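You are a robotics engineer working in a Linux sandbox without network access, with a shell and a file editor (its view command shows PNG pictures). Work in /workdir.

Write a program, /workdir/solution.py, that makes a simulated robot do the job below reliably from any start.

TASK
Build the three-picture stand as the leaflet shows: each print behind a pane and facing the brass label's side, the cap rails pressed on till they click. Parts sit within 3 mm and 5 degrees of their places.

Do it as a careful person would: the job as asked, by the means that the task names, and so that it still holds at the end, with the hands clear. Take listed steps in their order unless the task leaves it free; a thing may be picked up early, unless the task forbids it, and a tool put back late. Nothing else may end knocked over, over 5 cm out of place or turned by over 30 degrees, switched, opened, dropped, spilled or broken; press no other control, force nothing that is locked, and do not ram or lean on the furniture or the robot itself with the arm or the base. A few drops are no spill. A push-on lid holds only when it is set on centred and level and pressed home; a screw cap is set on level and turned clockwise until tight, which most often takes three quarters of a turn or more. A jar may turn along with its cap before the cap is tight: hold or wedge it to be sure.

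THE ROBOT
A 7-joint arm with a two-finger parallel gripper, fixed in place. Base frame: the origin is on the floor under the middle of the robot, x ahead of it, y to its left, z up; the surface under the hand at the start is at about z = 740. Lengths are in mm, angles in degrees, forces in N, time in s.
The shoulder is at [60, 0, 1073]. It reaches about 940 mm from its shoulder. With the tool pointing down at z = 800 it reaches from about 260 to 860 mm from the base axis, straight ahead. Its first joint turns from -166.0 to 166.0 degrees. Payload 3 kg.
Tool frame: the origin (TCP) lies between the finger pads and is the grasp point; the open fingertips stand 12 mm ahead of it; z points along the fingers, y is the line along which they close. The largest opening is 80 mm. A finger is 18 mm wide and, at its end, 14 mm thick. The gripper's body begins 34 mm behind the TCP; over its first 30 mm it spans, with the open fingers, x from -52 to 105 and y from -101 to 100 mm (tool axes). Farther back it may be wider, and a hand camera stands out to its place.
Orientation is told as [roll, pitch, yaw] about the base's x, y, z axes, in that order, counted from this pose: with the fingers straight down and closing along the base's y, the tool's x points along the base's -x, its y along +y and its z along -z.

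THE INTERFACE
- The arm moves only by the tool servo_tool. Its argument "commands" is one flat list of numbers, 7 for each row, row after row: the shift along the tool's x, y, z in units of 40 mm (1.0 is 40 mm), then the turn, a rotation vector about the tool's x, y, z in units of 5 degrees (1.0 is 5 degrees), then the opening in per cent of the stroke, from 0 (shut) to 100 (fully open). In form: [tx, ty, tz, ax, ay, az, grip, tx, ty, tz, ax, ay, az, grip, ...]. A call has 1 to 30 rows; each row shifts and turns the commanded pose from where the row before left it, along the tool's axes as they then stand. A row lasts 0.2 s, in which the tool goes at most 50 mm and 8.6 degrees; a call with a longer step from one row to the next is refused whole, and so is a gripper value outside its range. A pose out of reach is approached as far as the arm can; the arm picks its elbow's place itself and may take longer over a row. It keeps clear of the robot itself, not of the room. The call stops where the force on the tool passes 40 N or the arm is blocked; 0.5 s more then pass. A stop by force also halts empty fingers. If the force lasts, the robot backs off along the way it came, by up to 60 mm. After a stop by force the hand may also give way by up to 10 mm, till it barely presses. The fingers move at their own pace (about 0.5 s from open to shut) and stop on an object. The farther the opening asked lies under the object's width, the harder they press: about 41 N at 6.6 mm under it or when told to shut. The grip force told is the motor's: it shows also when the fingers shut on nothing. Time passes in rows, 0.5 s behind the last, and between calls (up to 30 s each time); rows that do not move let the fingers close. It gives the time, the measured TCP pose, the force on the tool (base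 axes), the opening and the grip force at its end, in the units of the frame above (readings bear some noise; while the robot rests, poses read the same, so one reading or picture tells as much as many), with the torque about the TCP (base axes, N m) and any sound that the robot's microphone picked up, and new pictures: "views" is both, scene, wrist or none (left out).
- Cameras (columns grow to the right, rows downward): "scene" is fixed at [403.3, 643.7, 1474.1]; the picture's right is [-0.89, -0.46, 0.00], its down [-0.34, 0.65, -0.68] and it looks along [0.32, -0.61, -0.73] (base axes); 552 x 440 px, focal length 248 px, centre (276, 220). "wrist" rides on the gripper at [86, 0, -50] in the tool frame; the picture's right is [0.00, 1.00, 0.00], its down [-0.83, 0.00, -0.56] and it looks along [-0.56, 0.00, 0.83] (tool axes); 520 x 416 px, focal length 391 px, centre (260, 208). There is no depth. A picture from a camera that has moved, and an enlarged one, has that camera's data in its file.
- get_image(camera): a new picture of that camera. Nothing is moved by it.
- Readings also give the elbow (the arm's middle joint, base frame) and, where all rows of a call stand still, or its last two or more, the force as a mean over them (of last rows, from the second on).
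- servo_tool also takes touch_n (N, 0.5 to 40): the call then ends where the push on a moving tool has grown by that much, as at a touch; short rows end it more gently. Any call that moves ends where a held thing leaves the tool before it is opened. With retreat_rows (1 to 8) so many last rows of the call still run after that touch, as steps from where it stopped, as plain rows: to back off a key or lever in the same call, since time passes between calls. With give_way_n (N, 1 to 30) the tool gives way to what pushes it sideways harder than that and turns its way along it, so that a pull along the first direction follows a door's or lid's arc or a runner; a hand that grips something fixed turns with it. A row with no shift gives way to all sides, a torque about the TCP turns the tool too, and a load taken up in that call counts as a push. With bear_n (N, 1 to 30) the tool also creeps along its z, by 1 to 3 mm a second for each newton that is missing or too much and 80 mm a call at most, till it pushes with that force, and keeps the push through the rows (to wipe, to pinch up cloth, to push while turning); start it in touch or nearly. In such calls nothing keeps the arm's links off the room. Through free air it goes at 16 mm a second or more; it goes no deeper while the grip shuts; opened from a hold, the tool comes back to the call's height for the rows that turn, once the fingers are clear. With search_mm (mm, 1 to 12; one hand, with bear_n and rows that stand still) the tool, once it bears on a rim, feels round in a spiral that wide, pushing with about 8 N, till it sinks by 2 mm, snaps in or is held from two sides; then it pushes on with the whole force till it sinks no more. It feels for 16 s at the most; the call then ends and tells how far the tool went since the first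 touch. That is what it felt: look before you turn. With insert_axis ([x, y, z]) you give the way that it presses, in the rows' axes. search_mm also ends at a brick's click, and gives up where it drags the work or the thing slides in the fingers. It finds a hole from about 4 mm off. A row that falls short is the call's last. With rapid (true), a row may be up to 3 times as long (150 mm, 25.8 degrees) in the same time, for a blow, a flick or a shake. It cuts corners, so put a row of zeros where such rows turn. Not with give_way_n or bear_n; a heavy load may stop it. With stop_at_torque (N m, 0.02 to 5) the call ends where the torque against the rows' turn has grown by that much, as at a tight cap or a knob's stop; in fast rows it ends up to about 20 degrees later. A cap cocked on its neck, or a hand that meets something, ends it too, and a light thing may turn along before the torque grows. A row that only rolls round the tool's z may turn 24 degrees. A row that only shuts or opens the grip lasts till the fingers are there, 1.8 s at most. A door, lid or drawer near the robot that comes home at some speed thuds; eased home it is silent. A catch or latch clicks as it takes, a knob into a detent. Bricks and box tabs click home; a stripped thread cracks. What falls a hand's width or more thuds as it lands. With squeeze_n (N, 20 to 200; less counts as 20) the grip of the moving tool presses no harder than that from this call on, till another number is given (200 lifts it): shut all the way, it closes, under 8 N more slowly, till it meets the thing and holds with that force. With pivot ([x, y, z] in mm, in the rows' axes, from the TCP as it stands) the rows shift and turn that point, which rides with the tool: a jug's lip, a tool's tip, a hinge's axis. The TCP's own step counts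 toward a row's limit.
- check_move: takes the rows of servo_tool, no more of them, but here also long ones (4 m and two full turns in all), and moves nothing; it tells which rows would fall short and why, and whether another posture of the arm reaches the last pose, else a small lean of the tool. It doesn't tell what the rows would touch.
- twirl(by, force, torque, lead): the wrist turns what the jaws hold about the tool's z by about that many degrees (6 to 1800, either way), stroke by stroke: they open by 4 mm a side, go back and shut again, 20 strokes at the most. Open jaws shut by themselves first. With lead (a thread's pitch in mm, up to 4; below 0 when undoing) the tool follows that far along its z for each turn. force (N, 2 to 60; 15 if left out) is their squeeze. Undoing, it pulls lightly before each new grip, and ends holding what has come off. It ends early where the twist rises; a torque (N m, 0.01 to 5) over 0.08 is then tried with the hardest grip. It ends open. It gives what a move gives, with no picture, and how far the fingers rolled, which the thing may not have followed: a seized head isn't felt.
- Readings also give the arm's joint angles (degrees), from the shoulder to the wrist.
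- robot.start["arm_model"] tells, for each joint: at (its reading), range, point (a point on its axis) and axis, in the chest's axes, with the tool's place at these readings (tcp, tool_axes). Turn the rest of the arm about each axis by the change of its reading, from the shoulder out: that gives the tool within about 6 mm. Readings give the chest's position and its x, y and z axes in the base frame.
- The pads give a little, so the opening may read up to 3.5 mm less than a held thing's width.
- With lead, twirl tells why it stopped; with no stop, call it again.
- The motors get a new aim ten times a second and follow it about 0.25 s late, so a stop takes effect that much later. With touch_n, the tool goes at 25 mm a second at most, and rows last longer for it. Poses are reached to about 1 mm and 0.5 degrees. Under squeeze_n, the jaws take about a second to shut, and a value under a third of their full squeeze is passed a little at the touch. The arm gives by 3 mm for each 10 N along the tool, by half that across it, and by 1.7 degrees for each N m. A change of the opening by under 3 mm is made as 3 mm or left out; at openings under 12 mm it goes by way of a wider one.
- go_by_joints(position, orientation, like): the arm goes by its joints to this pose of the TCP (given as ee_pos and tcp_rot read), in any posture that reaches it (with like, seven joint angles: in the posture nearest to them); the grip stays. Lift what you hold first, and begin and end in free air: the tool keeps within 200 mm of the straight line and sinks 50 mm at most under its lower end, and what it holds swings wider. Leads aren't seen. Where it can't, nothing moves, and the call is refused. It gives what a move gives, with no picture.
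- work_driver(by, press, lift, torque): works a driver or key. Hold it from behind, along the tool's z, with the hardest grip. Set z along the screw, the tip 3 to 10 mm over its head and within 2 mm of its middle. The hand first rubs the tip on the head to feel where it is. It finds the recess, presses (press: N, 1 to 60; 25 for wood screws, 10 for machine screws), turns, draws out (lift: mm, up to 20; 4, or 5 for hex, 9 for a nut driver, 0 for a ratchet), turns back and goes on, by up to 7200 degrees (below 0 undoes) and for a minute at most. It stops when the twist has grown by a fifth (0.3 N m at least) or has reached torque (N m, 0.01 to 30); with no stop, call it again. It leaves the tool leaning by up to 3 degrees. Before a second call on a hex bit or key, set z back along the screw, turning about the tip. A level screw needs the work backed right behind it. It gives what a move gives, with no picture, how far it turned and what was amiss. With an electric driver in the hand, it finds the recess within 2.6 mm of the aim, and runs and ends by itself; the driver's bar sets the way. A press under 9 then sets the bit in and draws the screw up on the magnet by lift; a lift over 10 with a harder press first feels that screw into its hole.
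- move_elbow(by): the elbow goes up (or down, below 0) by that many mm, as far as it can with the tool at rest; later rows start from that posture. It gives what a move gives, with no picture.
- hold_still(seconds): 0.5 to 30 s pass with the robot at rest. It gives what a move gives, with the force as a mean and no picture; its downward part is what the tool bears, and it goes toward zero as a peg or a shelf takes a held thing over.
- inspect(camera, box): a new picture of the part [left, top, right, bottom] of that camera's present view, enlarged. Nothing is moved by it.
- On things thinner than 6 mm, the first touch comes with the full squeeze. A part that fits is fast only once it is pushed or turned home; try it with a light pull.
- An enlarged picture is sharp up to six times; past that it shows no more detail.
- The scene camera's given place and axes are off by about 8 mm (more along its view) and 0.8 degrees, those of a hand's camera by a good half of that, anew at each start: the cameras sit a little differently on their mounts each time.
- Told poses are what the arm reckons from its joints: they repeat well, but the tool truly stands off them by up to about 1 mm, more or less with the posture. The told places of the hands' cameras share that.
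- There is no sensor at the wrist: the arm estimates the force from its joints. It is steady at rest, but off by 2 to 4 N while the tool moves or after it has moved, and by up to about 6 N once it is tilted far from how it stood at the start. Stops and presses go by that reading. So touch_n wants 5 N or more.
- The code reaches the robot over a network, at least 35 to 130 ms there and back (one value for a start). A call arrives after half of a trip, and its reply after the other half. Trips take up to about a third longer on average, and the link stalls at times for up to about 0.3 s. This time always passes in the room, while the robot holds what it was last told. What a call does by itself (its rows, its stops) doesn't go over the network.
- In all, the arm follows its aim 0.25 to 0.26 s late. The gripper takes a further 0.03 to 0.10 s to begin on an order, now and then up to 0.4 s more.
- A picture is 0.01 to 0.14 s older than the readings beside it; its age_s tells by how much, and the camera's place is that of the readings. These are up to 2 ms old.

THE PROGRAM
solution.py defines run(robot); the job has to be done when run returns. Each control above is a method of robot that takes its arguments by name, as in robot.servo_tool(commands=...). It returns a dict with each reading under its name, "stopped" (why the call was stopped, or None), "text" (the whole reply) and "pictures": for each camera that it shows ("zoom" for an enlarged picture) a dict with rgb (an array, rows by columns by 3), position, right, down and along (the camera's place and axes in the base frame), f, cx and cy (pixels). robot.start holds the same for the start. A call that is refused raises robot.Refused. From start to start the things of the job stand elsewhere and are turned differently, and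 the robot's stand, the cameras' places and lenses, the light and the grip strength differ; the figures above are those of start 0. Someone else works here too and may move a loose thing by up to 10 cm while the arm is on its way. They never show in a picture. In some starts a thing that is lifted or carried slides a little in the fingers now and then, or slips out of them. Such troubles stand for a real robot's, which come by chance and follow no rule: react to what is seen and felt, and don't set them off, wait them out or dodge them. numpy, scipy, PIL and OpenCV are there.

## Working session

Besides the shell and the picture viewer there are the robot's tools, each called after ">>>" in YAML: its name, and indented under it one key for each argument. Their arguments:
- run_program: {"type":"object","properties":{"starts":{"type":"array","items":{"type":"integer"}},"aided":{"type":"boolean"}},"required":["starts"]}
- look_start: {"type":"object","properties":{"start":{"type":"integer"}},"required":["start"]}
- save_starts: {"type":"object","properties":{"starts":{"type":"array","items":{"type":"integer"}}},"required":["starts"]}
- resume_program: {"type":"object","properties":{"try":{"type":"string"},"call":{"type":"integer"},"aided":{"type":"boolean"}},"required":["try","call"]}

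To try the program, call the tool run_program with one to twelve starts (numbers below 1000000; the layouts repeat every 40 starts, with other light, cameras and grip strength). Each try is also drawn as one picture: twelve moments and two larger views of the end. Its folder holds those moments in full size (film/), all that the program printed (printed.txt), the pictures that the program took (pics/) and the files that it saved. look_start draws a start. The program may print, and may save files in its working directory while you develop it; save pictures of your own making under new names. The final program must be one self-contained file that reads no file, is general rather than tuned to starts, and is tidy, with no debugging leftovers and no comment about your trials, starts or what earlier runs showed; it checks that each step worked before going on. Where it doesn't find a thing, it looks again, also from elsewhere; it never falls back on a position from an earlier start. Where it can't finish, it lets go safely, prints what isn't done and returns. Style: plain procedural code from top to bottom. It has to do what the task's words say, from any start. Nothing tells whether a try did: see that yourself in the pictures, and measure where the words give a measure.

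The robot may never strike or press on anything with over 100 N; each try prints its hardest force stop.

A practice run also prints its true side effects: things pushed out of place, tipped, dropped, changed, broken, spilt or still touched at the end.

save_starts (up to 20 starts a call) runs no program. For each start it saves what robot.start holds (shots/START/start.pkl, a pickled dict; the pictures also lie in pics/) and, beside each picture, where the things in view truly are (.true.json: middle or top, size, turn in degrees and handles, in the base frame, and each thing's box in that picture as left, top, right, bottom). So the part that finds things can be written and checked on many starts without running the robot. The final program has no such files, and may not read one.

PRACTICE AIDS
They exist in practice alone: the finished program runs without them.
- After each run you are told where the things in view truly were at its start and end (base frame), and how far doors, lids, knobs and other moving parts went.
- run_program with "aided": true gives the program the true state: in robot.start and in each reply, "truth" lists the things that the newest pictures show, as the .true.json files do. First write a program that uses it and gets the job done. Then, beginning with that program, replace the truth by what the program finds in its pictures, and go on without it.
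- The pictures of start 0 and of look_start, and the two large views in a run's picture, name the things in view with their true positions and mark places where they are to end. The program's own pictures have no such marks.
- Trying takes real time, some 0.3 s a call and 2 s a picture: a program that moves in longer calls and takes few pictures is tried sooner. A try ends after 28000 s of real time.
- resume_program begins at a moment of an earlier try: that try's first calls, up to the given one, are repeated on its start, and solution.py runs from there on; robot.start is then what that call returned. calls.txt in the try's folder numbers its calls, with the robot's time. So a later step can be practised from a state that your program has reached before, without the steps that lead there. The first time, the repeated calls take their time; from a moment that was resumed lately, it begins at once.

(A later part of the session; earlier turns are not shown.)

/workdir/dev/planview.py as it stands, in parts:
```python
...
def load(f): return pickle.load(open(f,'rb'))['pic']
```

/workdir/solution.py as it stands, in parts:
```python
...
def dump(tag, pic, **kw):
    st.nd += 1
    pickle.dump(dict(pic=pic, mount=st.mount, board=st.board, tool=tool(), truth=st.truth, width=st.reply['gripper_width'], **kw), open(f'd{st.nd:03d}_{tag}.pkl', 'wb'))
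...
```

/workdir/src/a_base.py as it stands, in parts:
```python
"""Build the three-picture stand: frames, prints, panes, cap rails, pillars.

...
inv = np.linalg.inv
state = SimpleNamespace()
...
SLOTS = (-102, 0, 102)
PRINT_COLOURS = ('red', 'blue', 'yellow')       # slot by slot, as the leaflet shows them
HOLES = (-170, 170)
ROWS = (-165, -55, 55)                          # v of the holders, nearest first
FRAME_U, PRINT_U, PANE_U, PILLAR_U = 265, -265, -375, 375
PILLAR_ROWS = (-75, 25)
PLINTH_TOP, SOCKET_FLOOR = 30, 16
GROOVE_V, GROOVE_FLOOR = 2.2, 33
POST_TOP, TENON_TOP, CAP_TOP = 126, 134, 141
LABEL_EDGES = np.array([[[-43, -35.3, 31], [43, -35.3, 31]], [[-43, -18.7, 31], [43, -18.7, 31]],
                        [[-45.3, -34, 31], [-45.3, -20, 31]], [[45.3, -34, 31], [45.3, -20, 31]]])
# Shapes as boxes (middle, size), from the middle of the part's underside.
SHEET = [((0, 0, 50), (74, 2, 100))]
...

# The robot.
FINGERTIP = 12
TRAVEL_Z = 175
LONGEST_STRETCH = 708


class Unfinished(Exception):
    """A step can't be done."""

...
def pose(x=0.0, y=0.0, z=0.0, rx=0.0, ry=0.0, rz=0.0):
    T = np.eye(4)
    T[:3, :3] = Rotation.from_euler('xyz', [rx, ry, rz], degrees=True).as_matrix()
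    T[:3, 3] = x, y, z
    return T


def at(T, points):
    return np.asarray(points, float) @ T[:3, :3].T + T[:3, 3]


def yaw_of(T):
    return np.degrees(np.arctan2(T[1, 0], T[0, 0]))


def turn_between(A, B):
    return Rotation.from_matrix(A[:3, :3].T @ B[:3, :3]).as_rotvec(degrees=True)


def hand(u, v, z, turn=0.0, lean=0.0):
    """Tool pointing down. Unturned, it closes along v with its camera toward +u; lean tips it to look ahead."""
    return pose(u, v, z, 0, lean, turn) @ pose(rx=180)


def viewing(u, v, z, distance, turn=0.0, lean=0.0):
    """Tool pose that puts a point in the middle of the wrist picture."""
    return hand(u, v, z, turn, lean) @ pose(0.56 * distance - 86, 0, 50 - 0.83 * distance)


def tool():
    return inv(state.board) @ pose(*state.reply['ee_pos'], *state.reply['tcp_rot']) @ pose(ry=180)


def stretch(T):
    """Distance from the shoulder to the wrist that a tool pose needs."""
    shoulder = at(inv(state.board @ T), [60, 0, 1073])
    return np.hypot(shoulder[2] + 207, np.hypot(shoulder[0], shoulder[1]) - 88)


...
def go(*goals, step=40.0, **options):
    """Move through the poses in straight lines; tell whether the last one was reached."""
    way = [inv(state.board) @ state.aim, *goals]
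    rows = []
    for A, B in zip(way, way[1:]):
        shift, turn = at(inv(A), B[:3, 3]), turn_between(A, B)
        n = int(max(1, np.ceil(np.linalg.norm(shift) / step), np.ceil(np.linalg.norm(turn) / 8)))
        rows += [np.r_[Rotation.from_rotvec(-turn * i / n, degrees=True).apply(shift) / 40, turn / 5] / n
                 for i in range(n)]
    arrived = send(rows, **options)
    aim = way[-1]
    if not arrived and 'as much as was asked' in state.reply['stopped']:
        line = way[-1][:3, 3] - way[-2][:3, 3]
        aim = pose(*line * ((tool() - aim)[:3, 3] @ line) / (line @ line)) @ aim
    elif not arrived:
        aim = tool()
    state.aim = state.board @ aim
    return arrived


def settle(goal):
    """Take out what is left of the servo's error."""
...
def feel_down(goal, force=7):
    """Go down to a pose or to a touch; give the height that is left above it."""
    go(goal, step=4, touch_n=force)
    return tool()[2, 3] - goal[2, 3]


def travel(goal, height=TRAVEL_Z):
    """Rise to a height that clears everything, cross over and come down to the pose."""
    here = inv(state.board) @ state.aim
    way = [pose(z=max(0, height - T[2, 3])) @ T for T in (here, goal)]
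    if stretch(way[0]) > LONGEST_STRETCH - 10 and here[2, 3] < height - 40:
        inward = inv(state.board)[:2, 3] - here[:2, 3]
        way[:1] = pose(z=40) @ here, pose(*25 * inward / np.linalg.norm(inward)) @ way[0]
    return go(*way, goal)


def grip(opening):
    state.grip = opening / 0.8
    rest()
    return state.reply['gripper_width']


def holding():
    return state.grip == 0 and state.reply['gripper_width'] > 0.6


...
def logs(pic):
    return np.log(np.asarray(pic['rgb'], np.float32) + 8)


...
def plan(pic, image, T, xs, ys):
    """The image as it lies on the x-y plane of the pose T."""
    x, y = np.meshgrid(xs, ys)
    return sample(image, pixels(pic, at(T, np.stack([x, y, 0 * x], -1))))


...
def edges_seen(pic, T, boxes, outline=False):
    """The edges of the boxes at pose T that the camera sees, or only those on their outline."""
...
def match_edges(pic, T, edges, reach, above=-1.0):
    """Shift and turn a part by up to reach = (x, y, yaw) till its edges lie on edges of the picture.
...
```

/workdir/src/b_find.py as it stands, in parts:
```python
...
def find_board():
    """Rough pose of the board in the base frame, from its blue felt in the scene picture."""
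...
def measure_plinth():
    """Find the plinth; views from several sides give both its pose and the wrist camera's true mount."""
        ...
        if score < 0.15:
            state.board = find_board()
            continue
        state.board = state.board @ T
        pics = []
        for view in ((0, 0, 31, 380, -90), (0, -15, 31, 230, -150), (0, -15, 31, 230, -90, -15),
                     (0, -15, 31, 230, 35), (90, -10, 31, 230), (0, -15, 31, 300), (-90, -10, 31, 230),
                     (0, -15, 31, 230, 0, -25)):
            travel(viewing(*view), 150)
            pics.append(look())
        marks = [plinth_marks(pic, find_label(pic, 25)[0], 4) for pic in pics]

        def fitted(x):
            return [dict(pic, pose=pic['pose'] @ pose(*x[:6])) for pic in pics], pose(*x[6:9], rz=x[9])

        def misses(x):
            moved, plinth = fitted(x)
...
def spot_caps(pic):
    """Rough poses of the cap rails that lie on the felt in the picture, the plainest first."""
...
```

View /workdir/start0/pics/000_scene.png

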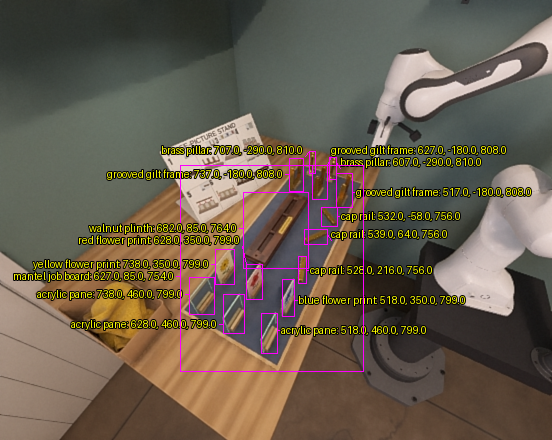

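```bash
cd /workdir && cat dev/off.py; echo ....; cat dev/show.py; echo ....; sed -n 150,200p dev/core.py; echo ....; cat dev/e5.py; ls runs; ls runs/014_start0 | head -150 | tr '\n' ' '; nproc; free -g
```

```text
import glob, sys, pickle
for f in sorted(glob.glob('/workdir/src/[a-b]_*.py')): exec(open(f).read())
exec(open('/workdir/dev/show.py').read().split("if __name__")[0])
np.set_printoptions(suppress=True, linewidth=200, precision=2)
def numbers(T): return np.r_[T[:3, 3], Rotation.from_matrix(T[:3, :3]).as_euler('xyz', degrees=True)]
def ld(f):
    g=sorted(glob.glob(f)); assert g, f
    d=pickle.load(open(g[0],'rb'))
    if 'C' in d['pic']: d['pic']['pose']=d['pic']['C']
    return d
def truths(d,name):
    T=d['truth']['things'] if isinstance(d['truth'],dict) else d['truth']
    return [np.r_[at(inv(d['board']),t['centre']),(t['yaw']-yaw_of(d['board'])+135)%180-135,t.get('tilt',0)] for t in T or [] if name in t['name'] and 'centre' in t]
def draw(pic,items,scale=1):
    im=cv2.resize(np.array(pic['rgb'],np.uint8),None,fx=scale,fy=scale,interpolation=cv2.INTER_CUBIC)
    for T,E in items:
        for a,b in (pixels(pic,at(T,E))+.5)*scale-.5: cv2.line(im,tuple(int(x*16) for x in a),tuple(int(x*16) for x in b),(255,0,255),1,cv2.LINE_AA,4)
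    return im
....
import sys, pickle, cv2, numpy as np
def save(ims,out,cols=3):
    h=max(i.shape[0] for i in ims); w=max(i.shape[1] for i in ims); M=np.zeros((h*((len(ims)+cols-1)//cols),w*cols,3),np.uint8)
    for k,i in enumerate(ims): M[k//cols*h:][:i.shape[0],k%cols*w:][:,:i.shape[1]]=i
    cv2.imwrite(out,M[...,::-1])
if __name__=='__main__':
    ims=[]; sc=float(sys.argv[3])
    for f in sys.argv[4:]:
        i=np.array(pickle.load(open(f,'rb'))['pic']['rgb'],np.uint8)
        i=cv2.resize(i,None,fx=sc,fy=sc,interpolation=cv2.INTER_AREA if sc<1 else cv2.INTER_CUBIC)
        cv2.putText(i,f.split('start')[-1][:-4],(3,12),0,.4,(255,255,0),1); ims.append(i)
    save(ims,sys.argv[1],int(sys.argv[2]))
....
    F = brassy(pic); lines, holes = [], []
    for E in LABEL:
        q, s = trace(F, *pix(pic, at(T, E)), pix(pic, at(T, [0, -27, 31])), reach)
        if s > 0.05: lines.append((E, q))
    for u in (-170, 170):
        q = find_hole(pic, T @ pose(u, 0, 30))
        if q is not None: holes.append((u, q))
    return lines, holes
def plinth_misses(pic, T, marks):
    return [line_miss(pic, *at(T, E), q) for E, q in marks[0]] + [(on_level(pic, q, T[2, 3]+30) - at(T, [u, 0, 30]))[:2] for u, q in marks[1]]
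def viewing(u, v, z, dist, turn=0.0, lean=0.0):
    return hand(u, v, z, turn, lean) @ pose(-86 + 0.56*dist, 0, 50 - 0.83*dist)
def calibrate():
    st.board, s = find_board(st.robot.start['pictures']['scene'])
    go(viewing(0, 0, 31, 380, -90)); pics = [look()]
    T, s = find_label(pics[0], 60); st.board = st.board @ T; log('label', s, numbers(T))
    for u, v, dist, turn, lean in ((0, -15, 230, -150, 0), (0, -15, 230, -90, -15), (0, -15, 230, 35, 0), (90, -10, 230, 0, 0), (0, -15, 300, 0, 0), (-90, -10, 230, 0, 0), (0, -15, 230, 0, -25)):
        go(viewing(u, v, 31, dist, turn, lean)); pics.append(look())
    pics[0]['C'] = inv(T) @ pics[0]['C']; told = [p['C'] for p in pics]
    marks = [plinth_marks(p, find_label(p, 25)[0], 4) for p in pics]
    def misses(x):
        T = pose(*x[6:9], rz=x[9]); out = [x[:3]/30, x[3:6]/3]
        for p, C, m in zip(pics, told, marks):
            p['C'] = C @ pose(*x[:6]); out += plinth_misses(p, T, m)
        return np.concatenate(out)
    x = least_squares(misses, np.zeros(10), loss='soft_l1', f_scale=0.3).x; misses(x)
    marks = [plinth_marks(p, pose(*x[6:9], rz=x[9]), 2.5) for p in pics]
    r = least_squares(misses, x, loss='soft_l1', f_scale=0.3); x = r.x
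    st.mount = pose(*x[:6]); st.board = st.board @ pose(*x[6:9], rz=x[9])
    log('cal', x, 'rms', r.fun.std().round(2), [(len(a), len(b)) for a, b in marks], numbers(st.board))
def state(tag): log(tag, numbers(tool() @ DOWN), 'F', inv(st.board)[:3,:3] @ st.reply['wrist_force'], 'M', inv(st.board)[:3,:3] @ st.reply['moment'], 'w', st.reply['gripper_width'], st.reply['finger_force'])
def settle(G, tol=0.55):
    for i in range(4):
        T = tool(); e = G[:3, 3] - T[:3, 3]
        if abs(numbers(inv(T) @ G)[3:]).max() > 0.45: st.aim = st.board @ T
        elif abs(e[:2]).max() > tol or abs(e[2]) > 1.2: st.aim = st.board @ pose(*-0.7*e) @ G
        else: break
        go(G)
....
def things(name):
    T = st.truth['things'] if isinstance(st.truth, dict) else st.truth
    return [(at(inv(st.board), t['centre']), (t['yaw'] - numbers(st.board)[5] + 90) % 180 - 90, t.get('tilt')) for t in T if name in t['name'] and 'centre' in t]
def near(name, P):
    T = things(name)
    return min(T, key=lambda t: np.linalg.norm(t[0] - P)) if T else (np.zeros(3), 0, 0)
def run(robot):
    begin(robot); st.truth = robot.start['truth']
    T = st.truth['things'] if isinstance(st.truth, dict) else st.truth
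    b = [t for t in T if 'red' in t['name']][0]; c = b['centre']
    st.board = pose(c[0], c[1], 749, rz=b['yaw']) @ pose(265, 55); out = []
    for name, u, v, du, z, zc, turn, n in [('print', -265, -165, 0, 72, 50, 0, 5), ('frame', 265, -165, 39.5, 88, 59, -90, 5), ('frame', 265, -55, 40, 88, 59, 0, 5), ('print', -265, -55, 0, 72, 50, 0, 5)]:
      st.grip = 45; go(hand(*tool()[:2, 3], 190), hand(u+du, v, 190, turn)); u1 = u + du
      for k in range(n):
        G = hand(u1, v, z, turn); go(G, step=25); settle(G, 1); grip(0); W = [st.reply['gripper_width']]; t0 = st.reply['t']
        m = -np.sign(u)
        for goals, step in (([hand(u1, v, 230, turn)], 30), ([hand(u1+m*120, v, 230, turn), hand(u+du, v, 230, turn), hand(u+du, v, z+60, turn)], 40)):
            go(*goals, step=step); W.append(st.reply['gripper_width'])
            if W[-1] < 0.5: break
        p = look(); c, yaw, tilt = near(name, tool()[:3, 3] + [-du, 0, zc-z]); d = c - tool()[:3, 3] - [-du, 0, zc-z]
        log(name, turn, k, t0, W, d, tilt)
        if abs(d).max() > 2.5 or W[-1] < 0.5: dump('slid', p); out.append(f'{name}{turn} {k} {W} {d.round()} {tilt} z{tool()[2,3]-z:.0f}')
        if W[-1] < 0.5:
            log('  at', c, numbers(tool())[:3]); u1 = c[0] + du
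            if abs(c - [u, v, zc])[1:].max() > 5: break
            st.grip = 45; go(hand(*tool()[:2, 3], 190, turn), hand(u1, v, 190, turn)); continue
        go(hand(u+du-d[0], v, z+25-d[2], turn)); go(hand(u+du-d[0], v, z-10, turn), step=5, touch_n=7); grip(35); u1 = u + du
    print(out)
002_start1
004_start0
005_start0
006_start0
007_start0
007_start1
007_start13
007_start17
007_start24
007_start3
007_start31
007_start6
008_start17
009_start17
010_start17
011_start0
012_start0
012_start1
013_start1
014_start0
014_start1
014_start2
014_start3
015_start1
015_start10
015_start4
015_start5
015_start6
015_start7
015_start8
015_start9
016_start1
017_start1
017_start11
017_start12
017_start13
017_start14
017_start41
calls.txt d001_frame_pre.pkl d002_frame_hover.pkl d003_frame_hoverz.pkl d004_frame_done.pkl d005_frame_pre.pkl d006_frame_hover.pkl d007_frame_hoverz.pkl d008_frame_done.pkl d009_frame_pre.pkl d010_frame_hover.pkl d011_frame_hoverz.pkl d012_frame_done.pkl d013_print_pre.pkl d014_print_hover.pkl d015_print_hoverz.pkl d016_print_done.pkl d017_print_donez.pkl d018_print_pre.pkl d019_print_hover.pkl d020_print_hoverz.pkl d021_print_done.pkl d022_print_donez.pkl d023_print_pre.pkl d024_print_hover.pkl d025_print_hoverz.pkl d026_print_done.pkl d027_print_donez.pkl d028_pane_pre.pkl d029_pane_hover.pkl d030_pane_hoverz.pkl d031_pane_done.pkl d032_pane_donez.pkl d033_pane_pre.pkl d034_pane_hover.pkl d035_pane_hoverz.pkl d036_pane_done.pkl d037_pane_donez.pkl d038_pane_leanpre.pkl d039_pane_leanhover.pkl d040_pane_parked.pkl d041_pane_pre.pkl d042_pane_hover.pkl d043_pane_hoverz.pkl d044_pane_done.pkl d045_pane_donez.pkl d046_cap_find.pkl d047_cap_pre.pkl d048_cap_near.pkl d049_cap_held.pkl d050_cap_hover.pkl d051_cap_touch.pkl d052_cap_pressed.pkl d053_cap_done.pkl d054_cap_find.pkl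 d055_cap_pre.pkl d056_cap_near.pkl d057_cap_held.pkl d058_cap_hover.pkl d059_cap_touch.pkl d060_cap_pressed.pkl d061_cap_done.pkl d062_cap_find.pkl d063_cap_pre.pkl d064_cap_near.pkl d065_cap_held.pkl d066_cap_hover.pkl d067_cap_touch.pkl d068_cap_pressed.pkl d069_cap_done.pkl d070_pillar_pre.pkl d071_pillar_held.pkl d072_pillar_hover.pkl d073_pillar_hoverz.pkl d074_pillar_done.pkl d075_pillar_pre.pkl d076_pillar_held.pkl d077_pillar_hover.pkl d078_pillar_hoverz.pkl d079_pillar_done.pkl film film.png log.txt pics printed.txt solution.py state.pkl 2
               total        used        free      shared  buff/cache   available
Mem:               3           0           3           0           0           3
Swap:              0           0           0
```

```bash
cd /workdir && R=runs/014_start0; python3 dev/show.py /tmp/a.png 3 0.9 $R/d001* $R/d002* $R/d013* $R/d014* $R/d028* $R/d029* $R/d032* $R/d053* $R/d070*; cat runs/014_start0/printed.txt | head -30; sed -n 1,60p runs/014_start0/log.txt
```

```text
[6] label 0.3208357095718384 [-19.86  -2.68   0.     0.     0.     2.  ]
[27] cal [-2.19 -0.1   6.39  0.28 -0.81  0.3   7.89 -2.32 -0.09 -1.07] rms 0.19 [(4, 2), (4, 1), (4, 0), (4, 1), (4, 1), (4, 1), (3, 1), (4, 0)] [681.87  85.01 748.91   0.     0.   -90.07]
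[36] gripped [ 305.1  -164.71   99.59   -0.     -0.1     0.07] F [-0.3  1.6  0.7] M [-0.19 -0.18  0.13] w 17.7 42.0
[38] lifted [ 305.1  -165.01  249.39   -0.     -0.1     0.07] F [-0.1  1.7 -1.5] M [-0.09 -0.15  0.01] w 17.7 40.9
[42] hover [-62.49  -0.54 135.79   0.1   -0.1    0.07] F [0.3 0.4 1.9] M [-0.09 -0.07  0.1 ] w 17.7 40.8
[43]    truth frame [-102.      0.02   95.09] 0.06615475895546297 0
[47]    !! ["stopped in row 11: the force on the tool changed by as much as was asked; the commanded pose now lies on the row's line, as far along as the tool got"]
[47] down [-62.4    0.16 115.39  -0.    -0.1    0.07] F [1.5 1.5 1.6] M [-0.24  0.08  0.2 ] w 17.7 40.7
[50]    truth frame [-102.      0.02   75.09] 0.06615475895546297 0
[58] gripped [304.97 -54.61  99.29  -0.    -0.1    0.07] F [-0.7  1.1  1.2] M [-0.14 -0.18  0.11] w 17.7 41.1
[60] lifted [304.97 -54.51 249.89  -0.1   -0.1    0.17] F [ 0.4  1.2 -1.4] M [-0.03 -0.05 -0.11] w 17.7 40.9
[63] hover [ 40.3    0.28 135.29  -0.    -0.1    0.07] F [ 0.6 -0.5  0. ] M [ 0.   -0.04  0.08] w 17.7 41.3
[64]    truth frame [ 0.    0.13 95.09] 0.06615475895546297 0
[67]    !! ["stopped in row 9: the force on the tool changed by as much as was asked; the commanded pose now lies on the row's line, as far along as the tool got"]
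[67] down [ 39.7    0.18 115.49  -0.    -0.1    0.07] F [0.6 0.  1.8] M [ 0.03 -0.11  0.06] w 17.7 41.1
[70]    truth frame [ 0.    0.13 75.09] 0.06615475895546297 0
[78] gripped [305.24  55.19  99.89  -0.1   -0.1    0.07] F [-1.1  0.5  0.5] M [-0.08 -0.08  0.1 ] w 17.7 40.6
[80] lifted [305.14  53.99 248.59  -0.2   -0.1    0.07] F [ 0.1  0.1 -1.2] M [-0.04 -0.06  0.13] w 17.7 40.5
[83] hover [142.41  -0.2  135.59   0.1   -0.1    0.07] F [-2.2 -0.8  0.3] M [ 0.08 -0.32  0.19] w 17.7 40.7
[84]    truth frame [102.01  -0.75  94.09] 0.06615475895546297 0
[87]    !! ["stopped in row 9: the force on the tool changed by as much as was asked; the commanded pose now lies on the row's line, as far along as the tool got"]
[87] down [142.51  -0.2  115.89  -0.    -0.1    0.07] F [-0.6  0.2  2.7] M [-0.09 -0.12  0.23] w 17.7 41.3
[90]    truth frame [102.     0.25  75.09] 0.06615475895546297 0
[96]    truth print [-264.93  -54.17   50.09] 0.06615475895546297 2
[99] gripped [-264.73  -55.37   99.09   -0.     -0.1     0.07] F [0.6 0.6 0.6] M [-0.01 -0.    0.13] w 1.4 41.0
[101] lifted [-249.83  -55.65  254.79   -0.1    -0.1     0.17] F [-0.3  0.7 -0.7] M [-0.09 -0.    0.09] w 1.4 41.0
[104] hover [-101.5     1.92  227.59   -0.1    -0.1     0.07] F [-0.3  0.7  0.6] M [-0.14 -0.08  0.08] w 1.4 40.8
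[105]    truth print [-102.      2.02  179.09] 0.06615475895546297 0
[108] entered [-102.4     1.92  214.59   -0.1    -0.1     0.07] F [0.8 1.2 1.7] M [-0.15  0.08  0.28] w 1.4 40.8
[112]    !! ["stopped in row 18: the force on the tool changed by as much as was asked; the commanded pose now lies on the row's line, as far along as the tool got"]
[112] down [-102.2     2.62  131.99   -0.1    -0.1     0.07] F [ 0.3 -0.1  1.7] M [-0.16 -0.07  0.12] w 1.4 41.0
[115]    truth print [-103.      2.02   83.09] 0.06615475895546297 0
[121]    truth print [-264.81 -164.17   50.09] 0.06615475895546297 2
[123] gripped [-265.1  -165.27   98.79   -0.1    -0.1     0.07] F [-0.1  1.1  0.8] M [-0.11 -0.1   0.2 ] w 1.4 40.9
[126] lifted [-250.   -165.55  254.19   -0.1    -0.1     0.07] F [-0.5 -0.6 -0.7] M [ 0.06 -0.14  0.06] w 1.4 41.5
[128] hover [ -0.3    2.13 227.29  -0.1   -0.1    0.07] F [ 0.1  1.3 -0.4] M [-0.19 -0.13  0.14] w 1.4 41.2
[129]    truth print [  0.     2.13 179.09] 0.06615475895546297 0
[132] entered [ -0.7    1.83 214.49  -0.1   -0.1    0.17] F [ 0.3 -0.3  0.4] M [-0.03 -0.18  0.25] w 1.4 40.9
[137]    !! ["stopped in row 18: the force on the tool changed by as much as was asked; the commanded pose now lies on the row's line, as far along as the tool got"]
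[137] down [ -1.2    2.53 131.39  -0.1   -0.1    0.17] F [ 0.2 -0.6  2.1] M [-0.06 -0.07  0.04] w 1.4 41.1
[140]    truth print [-1.    2.13 83.09] 0.06615475895546297 0
[145]    truth print [-265.06   55.83   50.09] 0.06615475895546297 2
[148] gripped [-265.26   54.83   98.89   -0.1    -0.1     0.07] F [-0.1  1.3  0.4] M [-0.29 -0.14  0.09] w 1.4 40.8
[151] lifted [-249.79   -0.75  255.49   -0.1    -0.1     0.07] F [ 0.1  1.2 -1. ] M [-0.13 -0.    0.06] w 1.4 41.3
[154] hover [102.5    2.25 228.09  -0.1   -0.1    0.07] F [-1.3 -0.5 -1.2] M [-0.02 -0.22  0.07] w 1.4 41.2
[155]    truth print [102.     2.25 179.09] 0.06615475895546297 0
[158] entered [102.1    2.35 214.89  -0.1   -0.1    0.07] F [ 1.  -0.1  1.8] M [-0.02 -0.    0.17] w 1.4 40.9
[162]    !! ["stopped in row 18: the force on the tool changed by as much as was asked; the commanded pose now lies on the row's line, as far along as the tool got"]
[162] down [101.5    2.25 131.79  -0.1   -0.1    0.17] F [-0.4  0.1  2.3] M [-0.11 -0.1   0.07] w 1.4 40.6
[165]    truth print [102.     2.25  83.09] 0.06615475895546297 0
[172]    truth pane [-374.81 -164.3    50.09] 0.06615475895546297 2
[177] gripped [-375.3  -165.1    99.19   -0.1    -0.1     0.17] F [-0.   0.9  0.3] M [-0.01 -0.08  0.02] w 1.4 41.4
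[180] lifted [-249.7  -164.95  254.79   -0.2     0.      0.17] F [0.1 1.1 0. ] M [-0.19  0.03  0.09] w 1.4 40.9
[183] hover [-102.29   -1.68  227.69   -0.1    -0.1     0.17] F [1.2 0.  0.1] M [0.01 0.06 0.06] w 1.4 41.2
[184]    truth pane [-101.99   -1.98  179.09] 0.06615475895546297 0
[188] entered [-102.39   -1.68  214.09   -0.2    -0.1     0.17] F [1.2 1.7 1.2] M [-0.15  0.02  0.13] w 1.4 40.0
[191] down [-102.29   -1.38  145.99   -0.1    -0.1     0.17] F [ 1.5  0.9 -0.3] M [-0.17  0.12  0.16] w 1.4 41.0
[194]    truth pane [-101.99   -2.98   83.09] 0.06615475895546297 0
[200]    truth pane [-374.93  -54.3    50.09] 0.06615475895546297 2
[202] gripped [-375.13  -54.9    97.99   -0.2    -0.1     0.17] F [1.6 1.7 2.7] M [-0.22 -0.02  0.23] w 1.4 41.2
```

View /tmp/a.png

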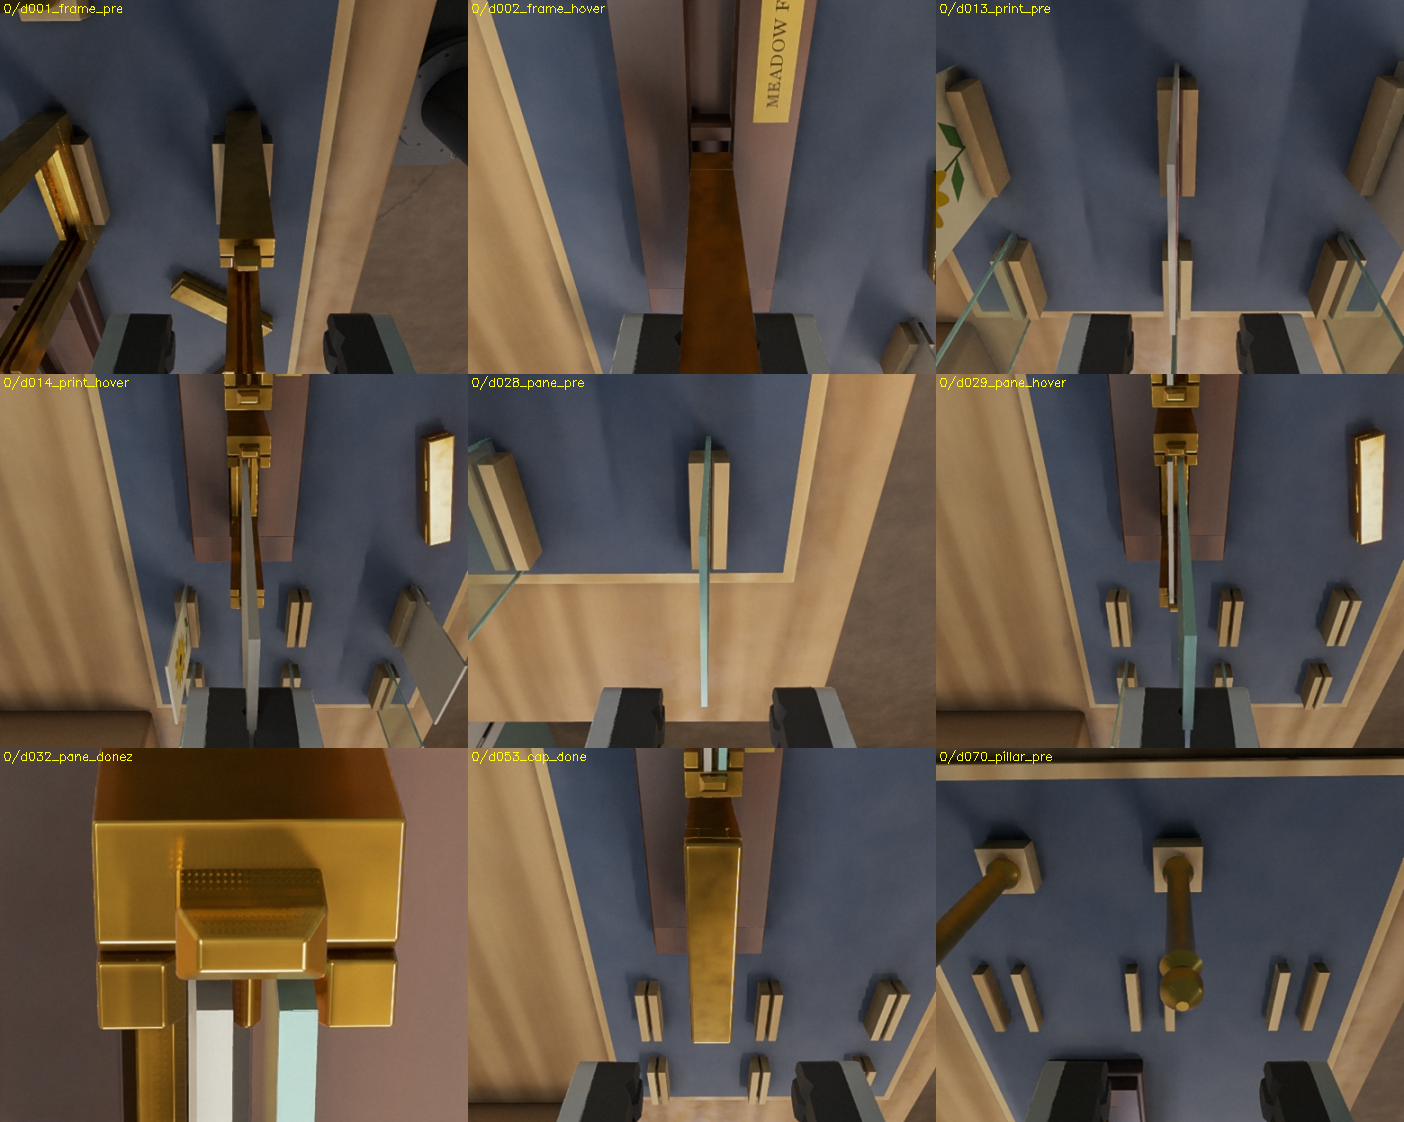

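```bash
cd /workdir && python3 - <<'E'
import re
s=open('src/a_base.py').read()
old=s[s.index("# Shapes as boxes"):s.index("# The robot.")]
new='''# The parts: their shape as boxes (middle, size) from the middle of the underside, the width that
# the shut fingers read, the opening round them, and the tool's height for carrying them.
FRAME = SimpleNamespace(name='frame', width=12.7, opening=38, carry=255,
                        shape=[((-39.5, 0, 55), (13, 18, 110)), ((39.5, 0, 55), (13, 18, 110))])
SHEET = SimpleNamespace(name='sheet', width=1.5, opening=26, carry=255, shape=[((0, 0, 50), (74, 2, 100))])
CAP = SimpleNamespace(name='cap rail', width=17.3, opening=42, carry=185, shape=[((0, 0, 7.5), (92, 18, 15))])
PILLAR = SimpleNamespace(name='pillar', width=14.5, opening=38, carry=270, shape=[((0, 0, 55), (10, 4, 90))])

'''
s=s.replace(old,new)
s=s.replace("PLINTH_TOP, SOCKET_FLOOR = 30, 16\n","HOLDER_TOP, PLINTH_TOP, SOCKET_FLOOR = 20, 30, 16\n")
s=s.replace("TRAVEL_Z = 175","TRAVEL_Z = 170")
s=s.replace('''def stretch(T):''','''def aimed():
    return inv(state.board) @ state.aim


def stretch(T):''')
s=s.replace("way = [inv(state.board) @ state.aim, *goals]","way = [aimed(), *goals]")
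s=s.replace('''    here = inv(state.board) @ state.aim
    way =''','''    here = aimed()
    if np.hypot(*(goal - here)[:2, 3]) < 10 and abs(turn_between(here, goal)).max() < 10:
        return go(goal)
    way =''')
open('src/a_base.py','w').write(s)
s=open('src/b_find.py').read()
s=s.replace("travel(viewing(*view), 150)","travel(viewing(*view))")
s+='''

def find_cap(near):
    """Pose of a cap rail that lies on the felt, looked for around u = near first."""
    views = [(u, -145, 15, 330) for u in sorted((-130, 0, 130), key=lambda u: abs(u - near))]
    for view in views + [(u, -100, 15, 380, -90) for u in (0, -220, 220)]:
        travel(viewing(*view))
        pic = look()
        for T in sorted(spot_caps(pic), key=lambda T: abs(T[0, 3] - near)):
            T, score = match_edges(pic, T, edges_seen(pic, T, CAP.shape, outline=True), (8, 6, 6))
            if score > 0.47:
                return T
    raise Unfinished('no cap rail was found')


def find_in_holder(part, u, v, turn):
    """The u of the part that stands in a holder, and the picture that shows it."""
    for distance, aside, lean in ((260, 0, 10), (300, 25, 15), (280, -25, 20)):
        travel(viewing(u, v, 60, distance, turn + aside, lean))
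        pic = look([[u + x, v, z] for x in (-70, 70) for z in (HOLDER_TOP, 115)])
        edges = edges_seen(pic, pose(u, v), part.shape)
        T, score = match_edges(pic, pose(u, v), edges, (30, 3, 1.5), HOLDER_TOP + 2)
        if score > 0.3:
            return T[0, 3], pic
    raise Unfinished(f'no {part.name} was found in its holder')


def flower_colour(pic, u, v):
    """The colour of the flower on the print that stands at u, v."""
    face = plan(pic, logs(pic), pose(u, v - 1, rx=90), np.arange(-34.0, 35), np.arange(30.0, 97)).reshape(-1, 3)
    face = face[np.isfinite(face[:, 0])]
    light = face.sum(1)
    red, green, blue = (face - np.median(face[light >= np.percentile(light, 60)], 0)).T
    shares = dict(red=np.mean(red - green > 0.5), blue=np.mean(blue - red > 0.4) - np.mean((blue - red > 0.4) & (green > blue)),
                  yellow=np.mean((red - blue > 0.6) & (abs(red - green) < 0.45) & (red > green)))
    colour = max(shares, key=shares.get)
    return colour if shares[colour] > 0.04 else None
'''
open('src/b_find.py','w').write(s)
E
cat > src/c_job.py <<'E'


# ---------------------------------------------------------------- handling

def take(part, G):
    """Come along the fingers to the pose G, grip and lift a little; tell whether the part is held."""
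    before = G @ pose(z=-45)
    state.grip = part.opening / 0.8
    if not travel(before):
        return False
    settle(before)
    if go(G, step=5, touch_n=8):
        settle(G)
        if abs(grip(0) - part.width) < 1.2 and go(pose(z=25) @ G, step=10) and holding():
            return True
    grip(part.opening)
    go(before)
    return False


def lower(G, start):
    """Lower the held part from `start` above the pose G; give the height above G at which it stops."""
    above = pose(z=start) @ G
    go(pose(z=(above - aimed())[2, 3]) @ aimed(), above, step=20)
    settle(above)
    return feel_down(pose(z=-3) @ G) - 3


def seat(part, G, depth):
    """Carry the held part to the pose G, where it is `depth` inside its place; tell whether it went in."""
    if not (travel(pose(z=depth + 25) @ G, part.carry) and holding()):
        return False
    inside = np.clip(depth - 4, 4, 25)
    left = lower(G, depth + 25)
    if left < inside:
        return holding()
    # A part that has slid in the fingers stops early too; the height of the rim tells by how much.
    rim = max(depth, left, lower(pose(y=np.copysign(5, G[1, 3])) @ G, max(left, depth) + 20))
    for du, dv in NUDGES:
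        if not holding():
            break
        if lower(pose(du, dv) @ G, rim + 4) < rim - depth + inside:
            return holding()
    return False


def let_go(part):
    grip(part.opening)
    go(aimed() @ pose(z=-45))


def move_part(part, source, target, depth):
    """Take a part at one pose and seat it at another; tell whether it is there, still in the fingers.

    A part that doesn't go in is put back, and the plinth is measured anew.
    """
    if not take(part, source):
        return False
    if seat(part, target, depth):
        return True
    if holding():
        if not seat(part, source, 0 if part is CAP else HOLDER_TOP) and holding():
            raise Unfinished(f'the {part.name} goes neither into its place nor back')
        let_go(part)
        measure_plinth()
    return False


def check_height(part, u, top):
    """Feel with shut fingertips that a part stands no higher than it should; if it does, it gets a light push."""
    G = hand(u, 0, top + FINGERTIP + 1.5, yaw_of(aimed()))
    travel(pose(z=35) @ G)
    grip(0)
    proud = feel_down(G, 12)
    go(pose(z=25) @ G)
    if proud > 1.5:
        raise Unfinished(f'the {part.name} stands too high')


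# ---------------------------------------------------------------- the steps

def stand_frame(v, slot):
    """The frame is held across its left post, so that its weight can't turn it in the fingers."""
    for _ in range(TRIES):
        u, _ = find_in_holder(FRAME, FRAME_U, v, -90)
        if move_part(FRAME, hand(u - 39.5, v, 90, -90), hand(slot - 39.5, 0, 90 + SOCKET_FLOOR, -90),
                     PLINTH_TOP - SOCKET_FLOOR):
            let_go(FRAME)
            return check_height(FRAME, slot + 39.5, TENON_TOP)
    raise Unfinished('the frame could not be brought into its slot')


def bring_nearer(u, v, column):
    """Move a sheet that only a leaning hand reaches to the nearest holder of its column."""
    grips = [(shift, lean) for shift in (0, 9, 18, 27) for lean in range(10, 56 if column == PANE_U else 36, 5)
             if (37 - shift) * np.sin(np.radians(lean)) + 8 * np.cos(np.radians(lean)) < 31]
    shift, lean = min(grips, key=lambda g: max(stretch(hand(u + g[0], v, 92, 0, g[1])), LONGEST_STRETCH))
    source, target = hand(u + shift, v, 92, 0, lean), hand(column + shift, ROWS[0], 92, 0, lean)
    if not take(SHEET, source):
        return False
    go(pose(0, -10, 70) @ source)
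    if not (holding() and go(pose(z=70) @ target) and seat(SHEET, target, HOLDER_TOP)):
        if holding():
            raise Unfinished('the sheet does not go into the near holder')
        return False
    let_go(SHEET)
    return True


def slide_in_sheet(column, v, slot=None):
    """A print goes down its colour's rear groove; a pane is let go in the front groove just over the print."""
    for _ in range(TRIES + 1):
        u, pic = find_in_holder(SHEET, column, v, -45)
        if column == PRINT_U:
            colour = flower_colour(pic, u, v)
            if colour is None:
                continue
            slot = SLOTS[PRINT_COLOURS.index(colour)]
        if stretch(hand(u, v, 130)) > LONGEST_STRETCH - 3:
            v = ROWS[0] if bring_nearer(u, v, column) else v
            continue
        groove, z = (GROOVE_V, 90 + GROOVE_FLOOR) if column == PRINT_U else (-GROOVE_V, SHEET_TOP + FINGERTIP + 5)
        if move_part(SHEET, hand(u, v, 90), hand(slot, groove, z), POST_TOP + 90 - z):
            let_go(SHEET)
            return check_height(SHEET, slot, SHEET_TOP)
    raise Unfinished('the sheet could not be brought into its groove')


def cap_grip(T):
    return hand(T[0, 3], T[1, 3], 14, (yaw_of(T) + 135) % 180 - 135)


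def hand_fits(G):
    """Whether the gripper at the pose G stays clear of the frames, and its fingers of the plinth."""
    body = at(G, [(x, y, 0) for x in (-33, 33) for y in np.linspace(-102, 102, 9)] + [(106, y, 0) for y in (-30, 30)])
    fingers = at(G, [(x, y, 0) for x in (-10, 10) for y in (-37, 37)])
    return not (any(abs(u) < 155 and v > -14 for u, v, _ in body) or any(abs(u) < 190 and v > -47 for u, v, _ in fingers))


def drag_clear(T):
    """Put the fingertips on a cap rail and draw it over the felt, away from the plinth."""
    G = hand(T[0, 3], T[1, 3], 15 + FINGERTIP, -90)
    state.grip = 0
    travel(pose(z=140) @ G)
    if abs(feel_down(pose(z=-4) @ G) - 4) < 3:
        go(pose(z=-5) @ G, step=4)
        go(hand(np.clip(T[0, 3], -140, 140), -150, G[2, 3] - 5, -90), step=8)
    go(pose(z=40) @ aimed())


def press_cap(slot):
    """Press the cap rail till it clicks: first in the fingers, then with the fingertips on it."""
    go(pose(z=-20) @ aimed(), step=2, touch_n=30)
    let_go(CAP)
    for u in (slot, slot - 30, slot + 30):
        if state.clicked:
            break
        G = hand(u, 0, CAP_TOP + FINGERTIP)
        travel(pose(z=15) @ G)
        grip(0)
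        go(pose(z=-22) @ G, step=2, touch_n=34)
        go(pose(z=15) @ G)
    if not state.clicked:
        raise Unfinished('the cap rail did not click')


def close_frame(slot):
    for _ in range(TRIES + 2):
        T = find_cap(1.25 * slot)
        if not hand_fits(cap_grip(T)):
            drag_clear(T)
            continue
        state.grip = CAP.opening / 0.8
        travel(pose(z=45) @ cap_grip(T))
        pic = look()
        near, score = match_edges(pic, T, edges_seen(pic, T, CAP.shape, outline=True), (15, 6, 6))
        if score < 0.42 or np.linalg.norm((near - T)[:2, 3]) > 8:
            continue
        state.clicked = False
        if move_part(CAP, cap_grip(near), hand(slot, 0, POST_TOP + 14), TENON_TOP - POST_TOP):
            press_cap(slot)
            return check_height(CAP, slot, CAP_TOP)
    raise Unfinished('the cap rail could not be brought onto its frame')


def stand_pillar(v, hole):
    for _ in range(TRIES):
        u, _ = find_in_holder(PILLAR, PILLAR_U, v, -90)
        if move_part(PILLAR, hand(u, v, 108), hand(hole, 0, 108 + SOCKET_FLOOR), PLINTH_TOP - SOCKET_FLOOR):
            let_go(PILLAR)
            return check_height(PILLAR, hole, PILLAR_TOP)
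    raise Unfinished('the pillar could not be brought into its hole')


def withdraw():
    """Put down what is still in the fingers and lift the hand clear."""
    if holding():
        travel(hand(0, -150, 255, yaw_of(aimed())), 255)
        feel_down(hand(0, -150, FINGERTIP + 2, yaw_of(aimed())))
        let_go(CAP)
    travel(hand(0, -150, 255, -45))


def run(robot):
    state.robot, state.reply, state.grip, state.clicked = robot, robot.start, 100, False
    state.board, state.mount = np.eye(4), pose(86, 0, -50, -34.15, 0, 90)
    state.aim = tool()
    to_do = ['frames', 'prints', 'panes', 'cap rails', 'pillars']
    try:
        state.board = find_board()
        measure_plinth()
        for v, slot in zip(ROWS, SLOTS[::-1]):
            stand_frame(v, slot)
        to_do.remove('frames')
        for v in ROWS:
            slide_in_sheet(PRINT_U, v)
        to_do.remove('prints')
        for v, slot in zip(ROWS, SLOTS):
            slide_in_sheet(PANE_U, v, slot)
        to_do.remove('panes')
        for slot in SLOTS:
            close_frame(slot)
        to_do.remove('cap rails')
        for v, hole in zip(PILLAR_ROWS, HOLES):
            stand_pillar(v, hole)
        print('The stand is built.')
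    except (Unfinished, robot.Refused) as trouble:
        print(f'Stopped: {trouble}. Not done: {", ".join(to_do)}.')
    withdraw()
E
python3 - <<'E'
s=open('/workdir/src/a_base.py').read()
s=s.replace("POST_TOP, TENON_TOP, CAP_TOP = 126, 134, 141","POST_TOP, TENON_TOP, SHEET_TOP, CAP_TOP, PILLAR_TOP = 126, 134, 133, 141, 139")
s=s.replace("LONGEST_STRETCH = 708\n","""LONGEST_STRETCH = 708
TRIES = 4
NUDGES = ((0, 0), (0, 0.7), (0, -0.7), (1.3, 0), (-1.3, 0), (0, 1.3), (0, -1.3), (1.3, 0.8), (1.3, -0.8),
          (-1.3, 0.8), (-1.3, -0.8), (2.6, 0), (-2.6, 0))
""")
open('/workdir/src/a_base.py','w').write(s)
E
cat > dev/hooks.py <<'E'


# ======== dev hooks
import pickle, time
np.set_printoptions(suppress=True, linewidth=200, precision=1)
_log = open('log.txt', 'w'); _n = [0]; _truth = [None]; _tag = ['']; _notes = []; _calls = [0]
def numbers(T): return np.r_[T[:3, 3], Rotation.from_matrix(T[:3, :3]).as_euler('xyz', degrees=True)]
def log(*a): print(f"[{state.reply['t']:.0f} #{_calls[0]}]", *a, file=_log, flush=True)
def _fmt(x):
    if isinstance(x, np.ndarray) and x.shape == (4, 4): return str(numbers(x @ pose(rx=180) if x[2, 2] < 0 else x))
    if isinstance(x, SimpleNamespace): return x.name
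    if isinstance(x, dict): return 'pic'
    if isinstance(x, np.ndarray) and x.size > 8: return 'arr'
    if isinstance(x, (tuple, list)): return '(' + ', '.join(map(_fmt, x)) + ')'
    if isinstance(x, (float, np.floating)): return f'{x:.2f}'
    return str(x)
def _things():
    T = _truth[0]['things'] if isinstance(_truth[0], dict) else _truth[0]
    return [(t['name'], np.r_[at(inv(state.board), t['centre']), (t['yaw']-yaw_of(state.board)+135) % 180-135, t.get('tilt', 0)]) for t in T or [] if 'centre' in t]
class _Robot:
    def __init__(s, r): s.r = r; s.start = r.start; s.Refused = r.Refused
    def __getattr__(s, name):
        def call(**kw):
            r = getattr(s.r, name)(**kw); _calls[0] += 1
            if r.get('pictures'): _truth[0] = r.get('truth')
            if name == 'servo_tool':
                extra = [l[:90] for l in r['text'].split('\n') if not l.startswith(('t:', 'ee_pos', 'tcp_rot', 'wrist_force', 'moment', 'gripper_w', 'finger_f', 'joint', 'elbow', 'chest', 'mean force'))]
                extra = [e for e in extra if 'as much as was asked' not in e]
                if extra:
                    log('      !!', extra)
                    if not all('snap' in e for e in extra): _notes.append(f"t{r['t']:.0f} {_tag[0]} {[e[:60] for e in extra]}")
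            return r
        return call
_look = look
def look(around=None):
    pic = _look(around); _n[0] += 1
    if DUMP: pickle.dump(dict(pic=pic, mount=state.mount, board=state.board, tool=tool(), truth=_truth[0]), open(f'd{_n[0]:03d}_{_tag[0]}.pkl', 'wb'))
    return pic
def _wrap(name):
    f = globals()[name]
    def g(*a, **k):
        if name in ('measure_plinth', 'stand_frame', 'slide_in_sheet', 'close_frame', 'stand_pillar'): _tag[0] = name.split('_')[-1]; log('>>', name, *map(_fmt, a))
        r = f(*a, **k)
        more = ''
        if name in ('take', 'lower', 'grip', 'feel_down', 'press_cap', 'drag_clear'): more = f"tool {_fmt(tool())} F {state.board[:3, :3].T @ state.reply['wrist_force']} w {state.reply['gripper_width']}"
        if name == 'match_edges' and _truth[0]:
            n, t = min(_things(), key=lambda t: np.linalg.norm(t[1][:2] - r[0][:2, 3])); more = f'd{_n[0]:03d} truth {n} {t}'
        if name == 'measure_plinth': more = f'{_fmt(state.board)} mount {_fmt(inv(pose(86, 0, -50, -34.15, 0, 90)) @ state.mount)}'
        if name == 'match_edges': a = a[1:2]
        log('  ', name, *map(_fmt, a), '->', _fmt(r), more)
        if name in ('take', 'seat', 'bring_nearer') and not r or name == 'drag_clear' or name == 'lower' and r > 3: _notes.append(f"t{state.reply['t']:.0f} {_tag[0]} {name} {_fmt(r)}")
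        return r
    globals()[name] = g
for _name in 'measure_plinth stand_frame slide_in_sheet close_frame stand_pillar take lower seat match_edges flower_colour check_height press_cap drag_clear bring_nearer'.split(): _wrap(_name)
_run = run
def run(robot):
    _run(_Robot(robot))
    if _notes: print(*_notes[:14], sep='\n')
DUMP = True
E
cat > build.sh <<'E'
#!/bin/sh
cd /workdir
cat src/a_base.py src/b_find.py src/c_job.py > final.py
if [ "$1" = final ]; then cp final.py solution.py; else cat final.py dev/hooks.py "$@" > solution.py; fi
python3 -m py_compile solution.py && wc -l final.py
E
chmod +x build.sh; ./build.sh
python3 - <<'E'
import glob,json,pickle,numpy as np
exec(open('/workdir/final.py').read())
for n in range(40):
    fs=glob.glob(f'/workdir/shots/{n}/**/*scene*.true.json',recursive=True)
    T=json.load(open(fs[0])); T=T['things'] if isinstance(T,dict) else T
    b=[t for t in T if 'red' in t['name']][0]; c=b['centre']
    state.board=pose(c[0],c[1],749,rz=b['yaw'])@pose(265,55)
    out=[]
    for column in (PRINT_U,PANE_U):
        for v in ROWS:
            u=column
            if stretch(hand(u,v,130))>705:
                grips = [(shift, lean) for shift in (0, 9, 18, 27) for lean in range(10, 56 if column == PANE_U else 36, 5) if (37 - shift) * np.sin(np.radians(lean)) + 8 * np.cos(np.radians(lean)) < 31]
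                shift, lean = min(grips, key=lambda g: max(stretch(hand(u + g[0], v, 92, 0, g[1])), LONGEST_STRETCH))
                out.append((column,v,shift,lean,round(stretch(hand(u+shift,v,92,0,lean)))))
    print(n,np.round(state.board[:2,3]),round(yaw_of(state.board)),out,[round(stretch(x)) for x in (viewing(-375,55,60,260,-45,10),hand(225,55,255,-90),hand(375,25,270),viewing(375,25,60,260,-90,10),hand(-170,0,270))])
E
```

```text
717 final.py
0 [683.  85.] -90 [(-375, 55, 0, 15, 705)] [617, 620, 640, 519, 605]
1 [494. 544.] -45 [(-265, 55, 0, 25, 704), (-375, 55, 27, 55, 715)] [671, 687, 705, 582, 664]
2 [387. 438.] -45 [] [545, 543, 572, 453, 530]
3 [352. 473.] -45 [] [575, 534, 551, 427, 551]
4 [494. 402.] -45 [] [537, 620, 663, 552, 543]
5 [494. 544.] -45 [(-265, 55, 0, 25, 704), (-375, 55, 27, 55, 715)] [671, 687, 705, 582, 664]
6 [115. 583.] 0 [] [517, 624, 674, 566, 529]
7 [423. 544.] -45 [(-265, 55, 0, 10, 695), (-375, 55, 9, 40, 706)] [655, 630, 641, 516, 637]
8 [423. 544.] -45 [(-265, 55, 0, 10, 695), (-375, 55, 9, 40, 706)] [655, 630, 641, 516, 637]
9 [423. 544.] -45 [(-265, 55, 0, 10, 695), (-375, 55, 9, 40, 706)] [655, 630, 641, 516, 637]
10 [387. 508.] -45 [(-375, 55, 0, 15, 700)] [614, 581, 595, 470, 593]
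11 [387. 508.] -45 [(-375, 55, 0, 15, 700)] [614, 581, 595, 470, 593]
12 [458. 438.] -45 [] [560, 603, 638, 522, 557]
13 [494. 473.] -45 [(-375, 55, 0, 10, 700)] [604, 651, 681, 563, 603]
14 [423. 473.] -45 [] [586, 591, 615, 495, 573]
15 [423. 473.] -45 [] [586, 591, 615, 495, 573]
16 [583.  85.] -90 [] [535, 525, 554, 435, 517]
17 [387. 438.] -45 [] [545, 543, 572, 453, 530]
18 [ 65. 633.] 0 [] [582, 652, 689, 574, 586]
19 [387. 438.] -45 [] [545, 543, 572, 453, 530]
20 [423. 544.] -45 [(-265, 55, 0, 10, 695), (-375, 55, 9, 40, 706)] [655, 630, 641, 516, 637]
21 [423. 473.] -45 [] [586, 591, 615, 495, 573]
22 [387. 508.] -45 [(-375, 55, 0, 15, 700)] [614, 581, 595, 470, 593]
23 [494. 544.] -45 [(-265, 55, 0, 25, 704), (-375, 55, 27, 55, 715)] [671, 687, 705, 582, 664]
24 [494. 544.] -45 [(-265, 55, 0, 25, 704), (-375, 55, 27, 55, 715)] [671, 687, 705, 582, 664]
25 [387. 438.] -45 [] [545, 543, 572, 453, 530]
26 [387. 508.] -45 [(-375, 55, 0, 15, 700)] [614, 581, 595, 470, 593]
27 [423. 544.] -45 [(-265, 55, 0, 10, 695), (-375, 55, 9, 40, 706)] [655, 630, 641, 516, 637]
28 [458. 508.] -45 [(-375, 55, 0, 25, 702)] [627, 638, 659, 537, 618]
29 [387. 508.] -45 [(-375, 55, 0, 15, 700)] [614, 581, 595, 470, 593]
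30 [494. 473.] -45 [(-375, 55, 0, 10, 700)] [604, 651, 681, 563, 603]
31 [423. 544.] -45 [(-265, 55, 0, 10, 695), (-375, 55, 9, 40, 706)] [655, 630, 641, 516, 637]
32 [423. 544.] -45 [(-265, 55, 0, 10, 695), (-375, 55, 9, 40, 706)] [655, 630, 641, 516, 637]
33 [423. 544.] -45 [(-265, 55, 0, 10, 695), (-375, 55, 9, 40, 706)] [655, 630, 641, 516, 637]
34 [458. 508.] -45 [(-375, 55, 0, 25, 702)] [627, 638, 659, 537, 618]
35 [494. 544.] -45 [(-265, 55, 0, 25, 704), (-375, 55, 27, 55, 715)] [671, 687, 705, 582, 664]
36 [387. 508.] -45 [(-375, 55, 0, 15, 700)] [614, 581, 595, 470, 593]
37 [458. 508.] -45 [(-375, 55, 0, 25, 702)] [627, 638, 659, 537, 618]
38 [352. 473.] -45 [] [575, 534, 551, 427, 551]
39 [352. 473.] -45 [] [575, 534, 551, 427, 551]
```

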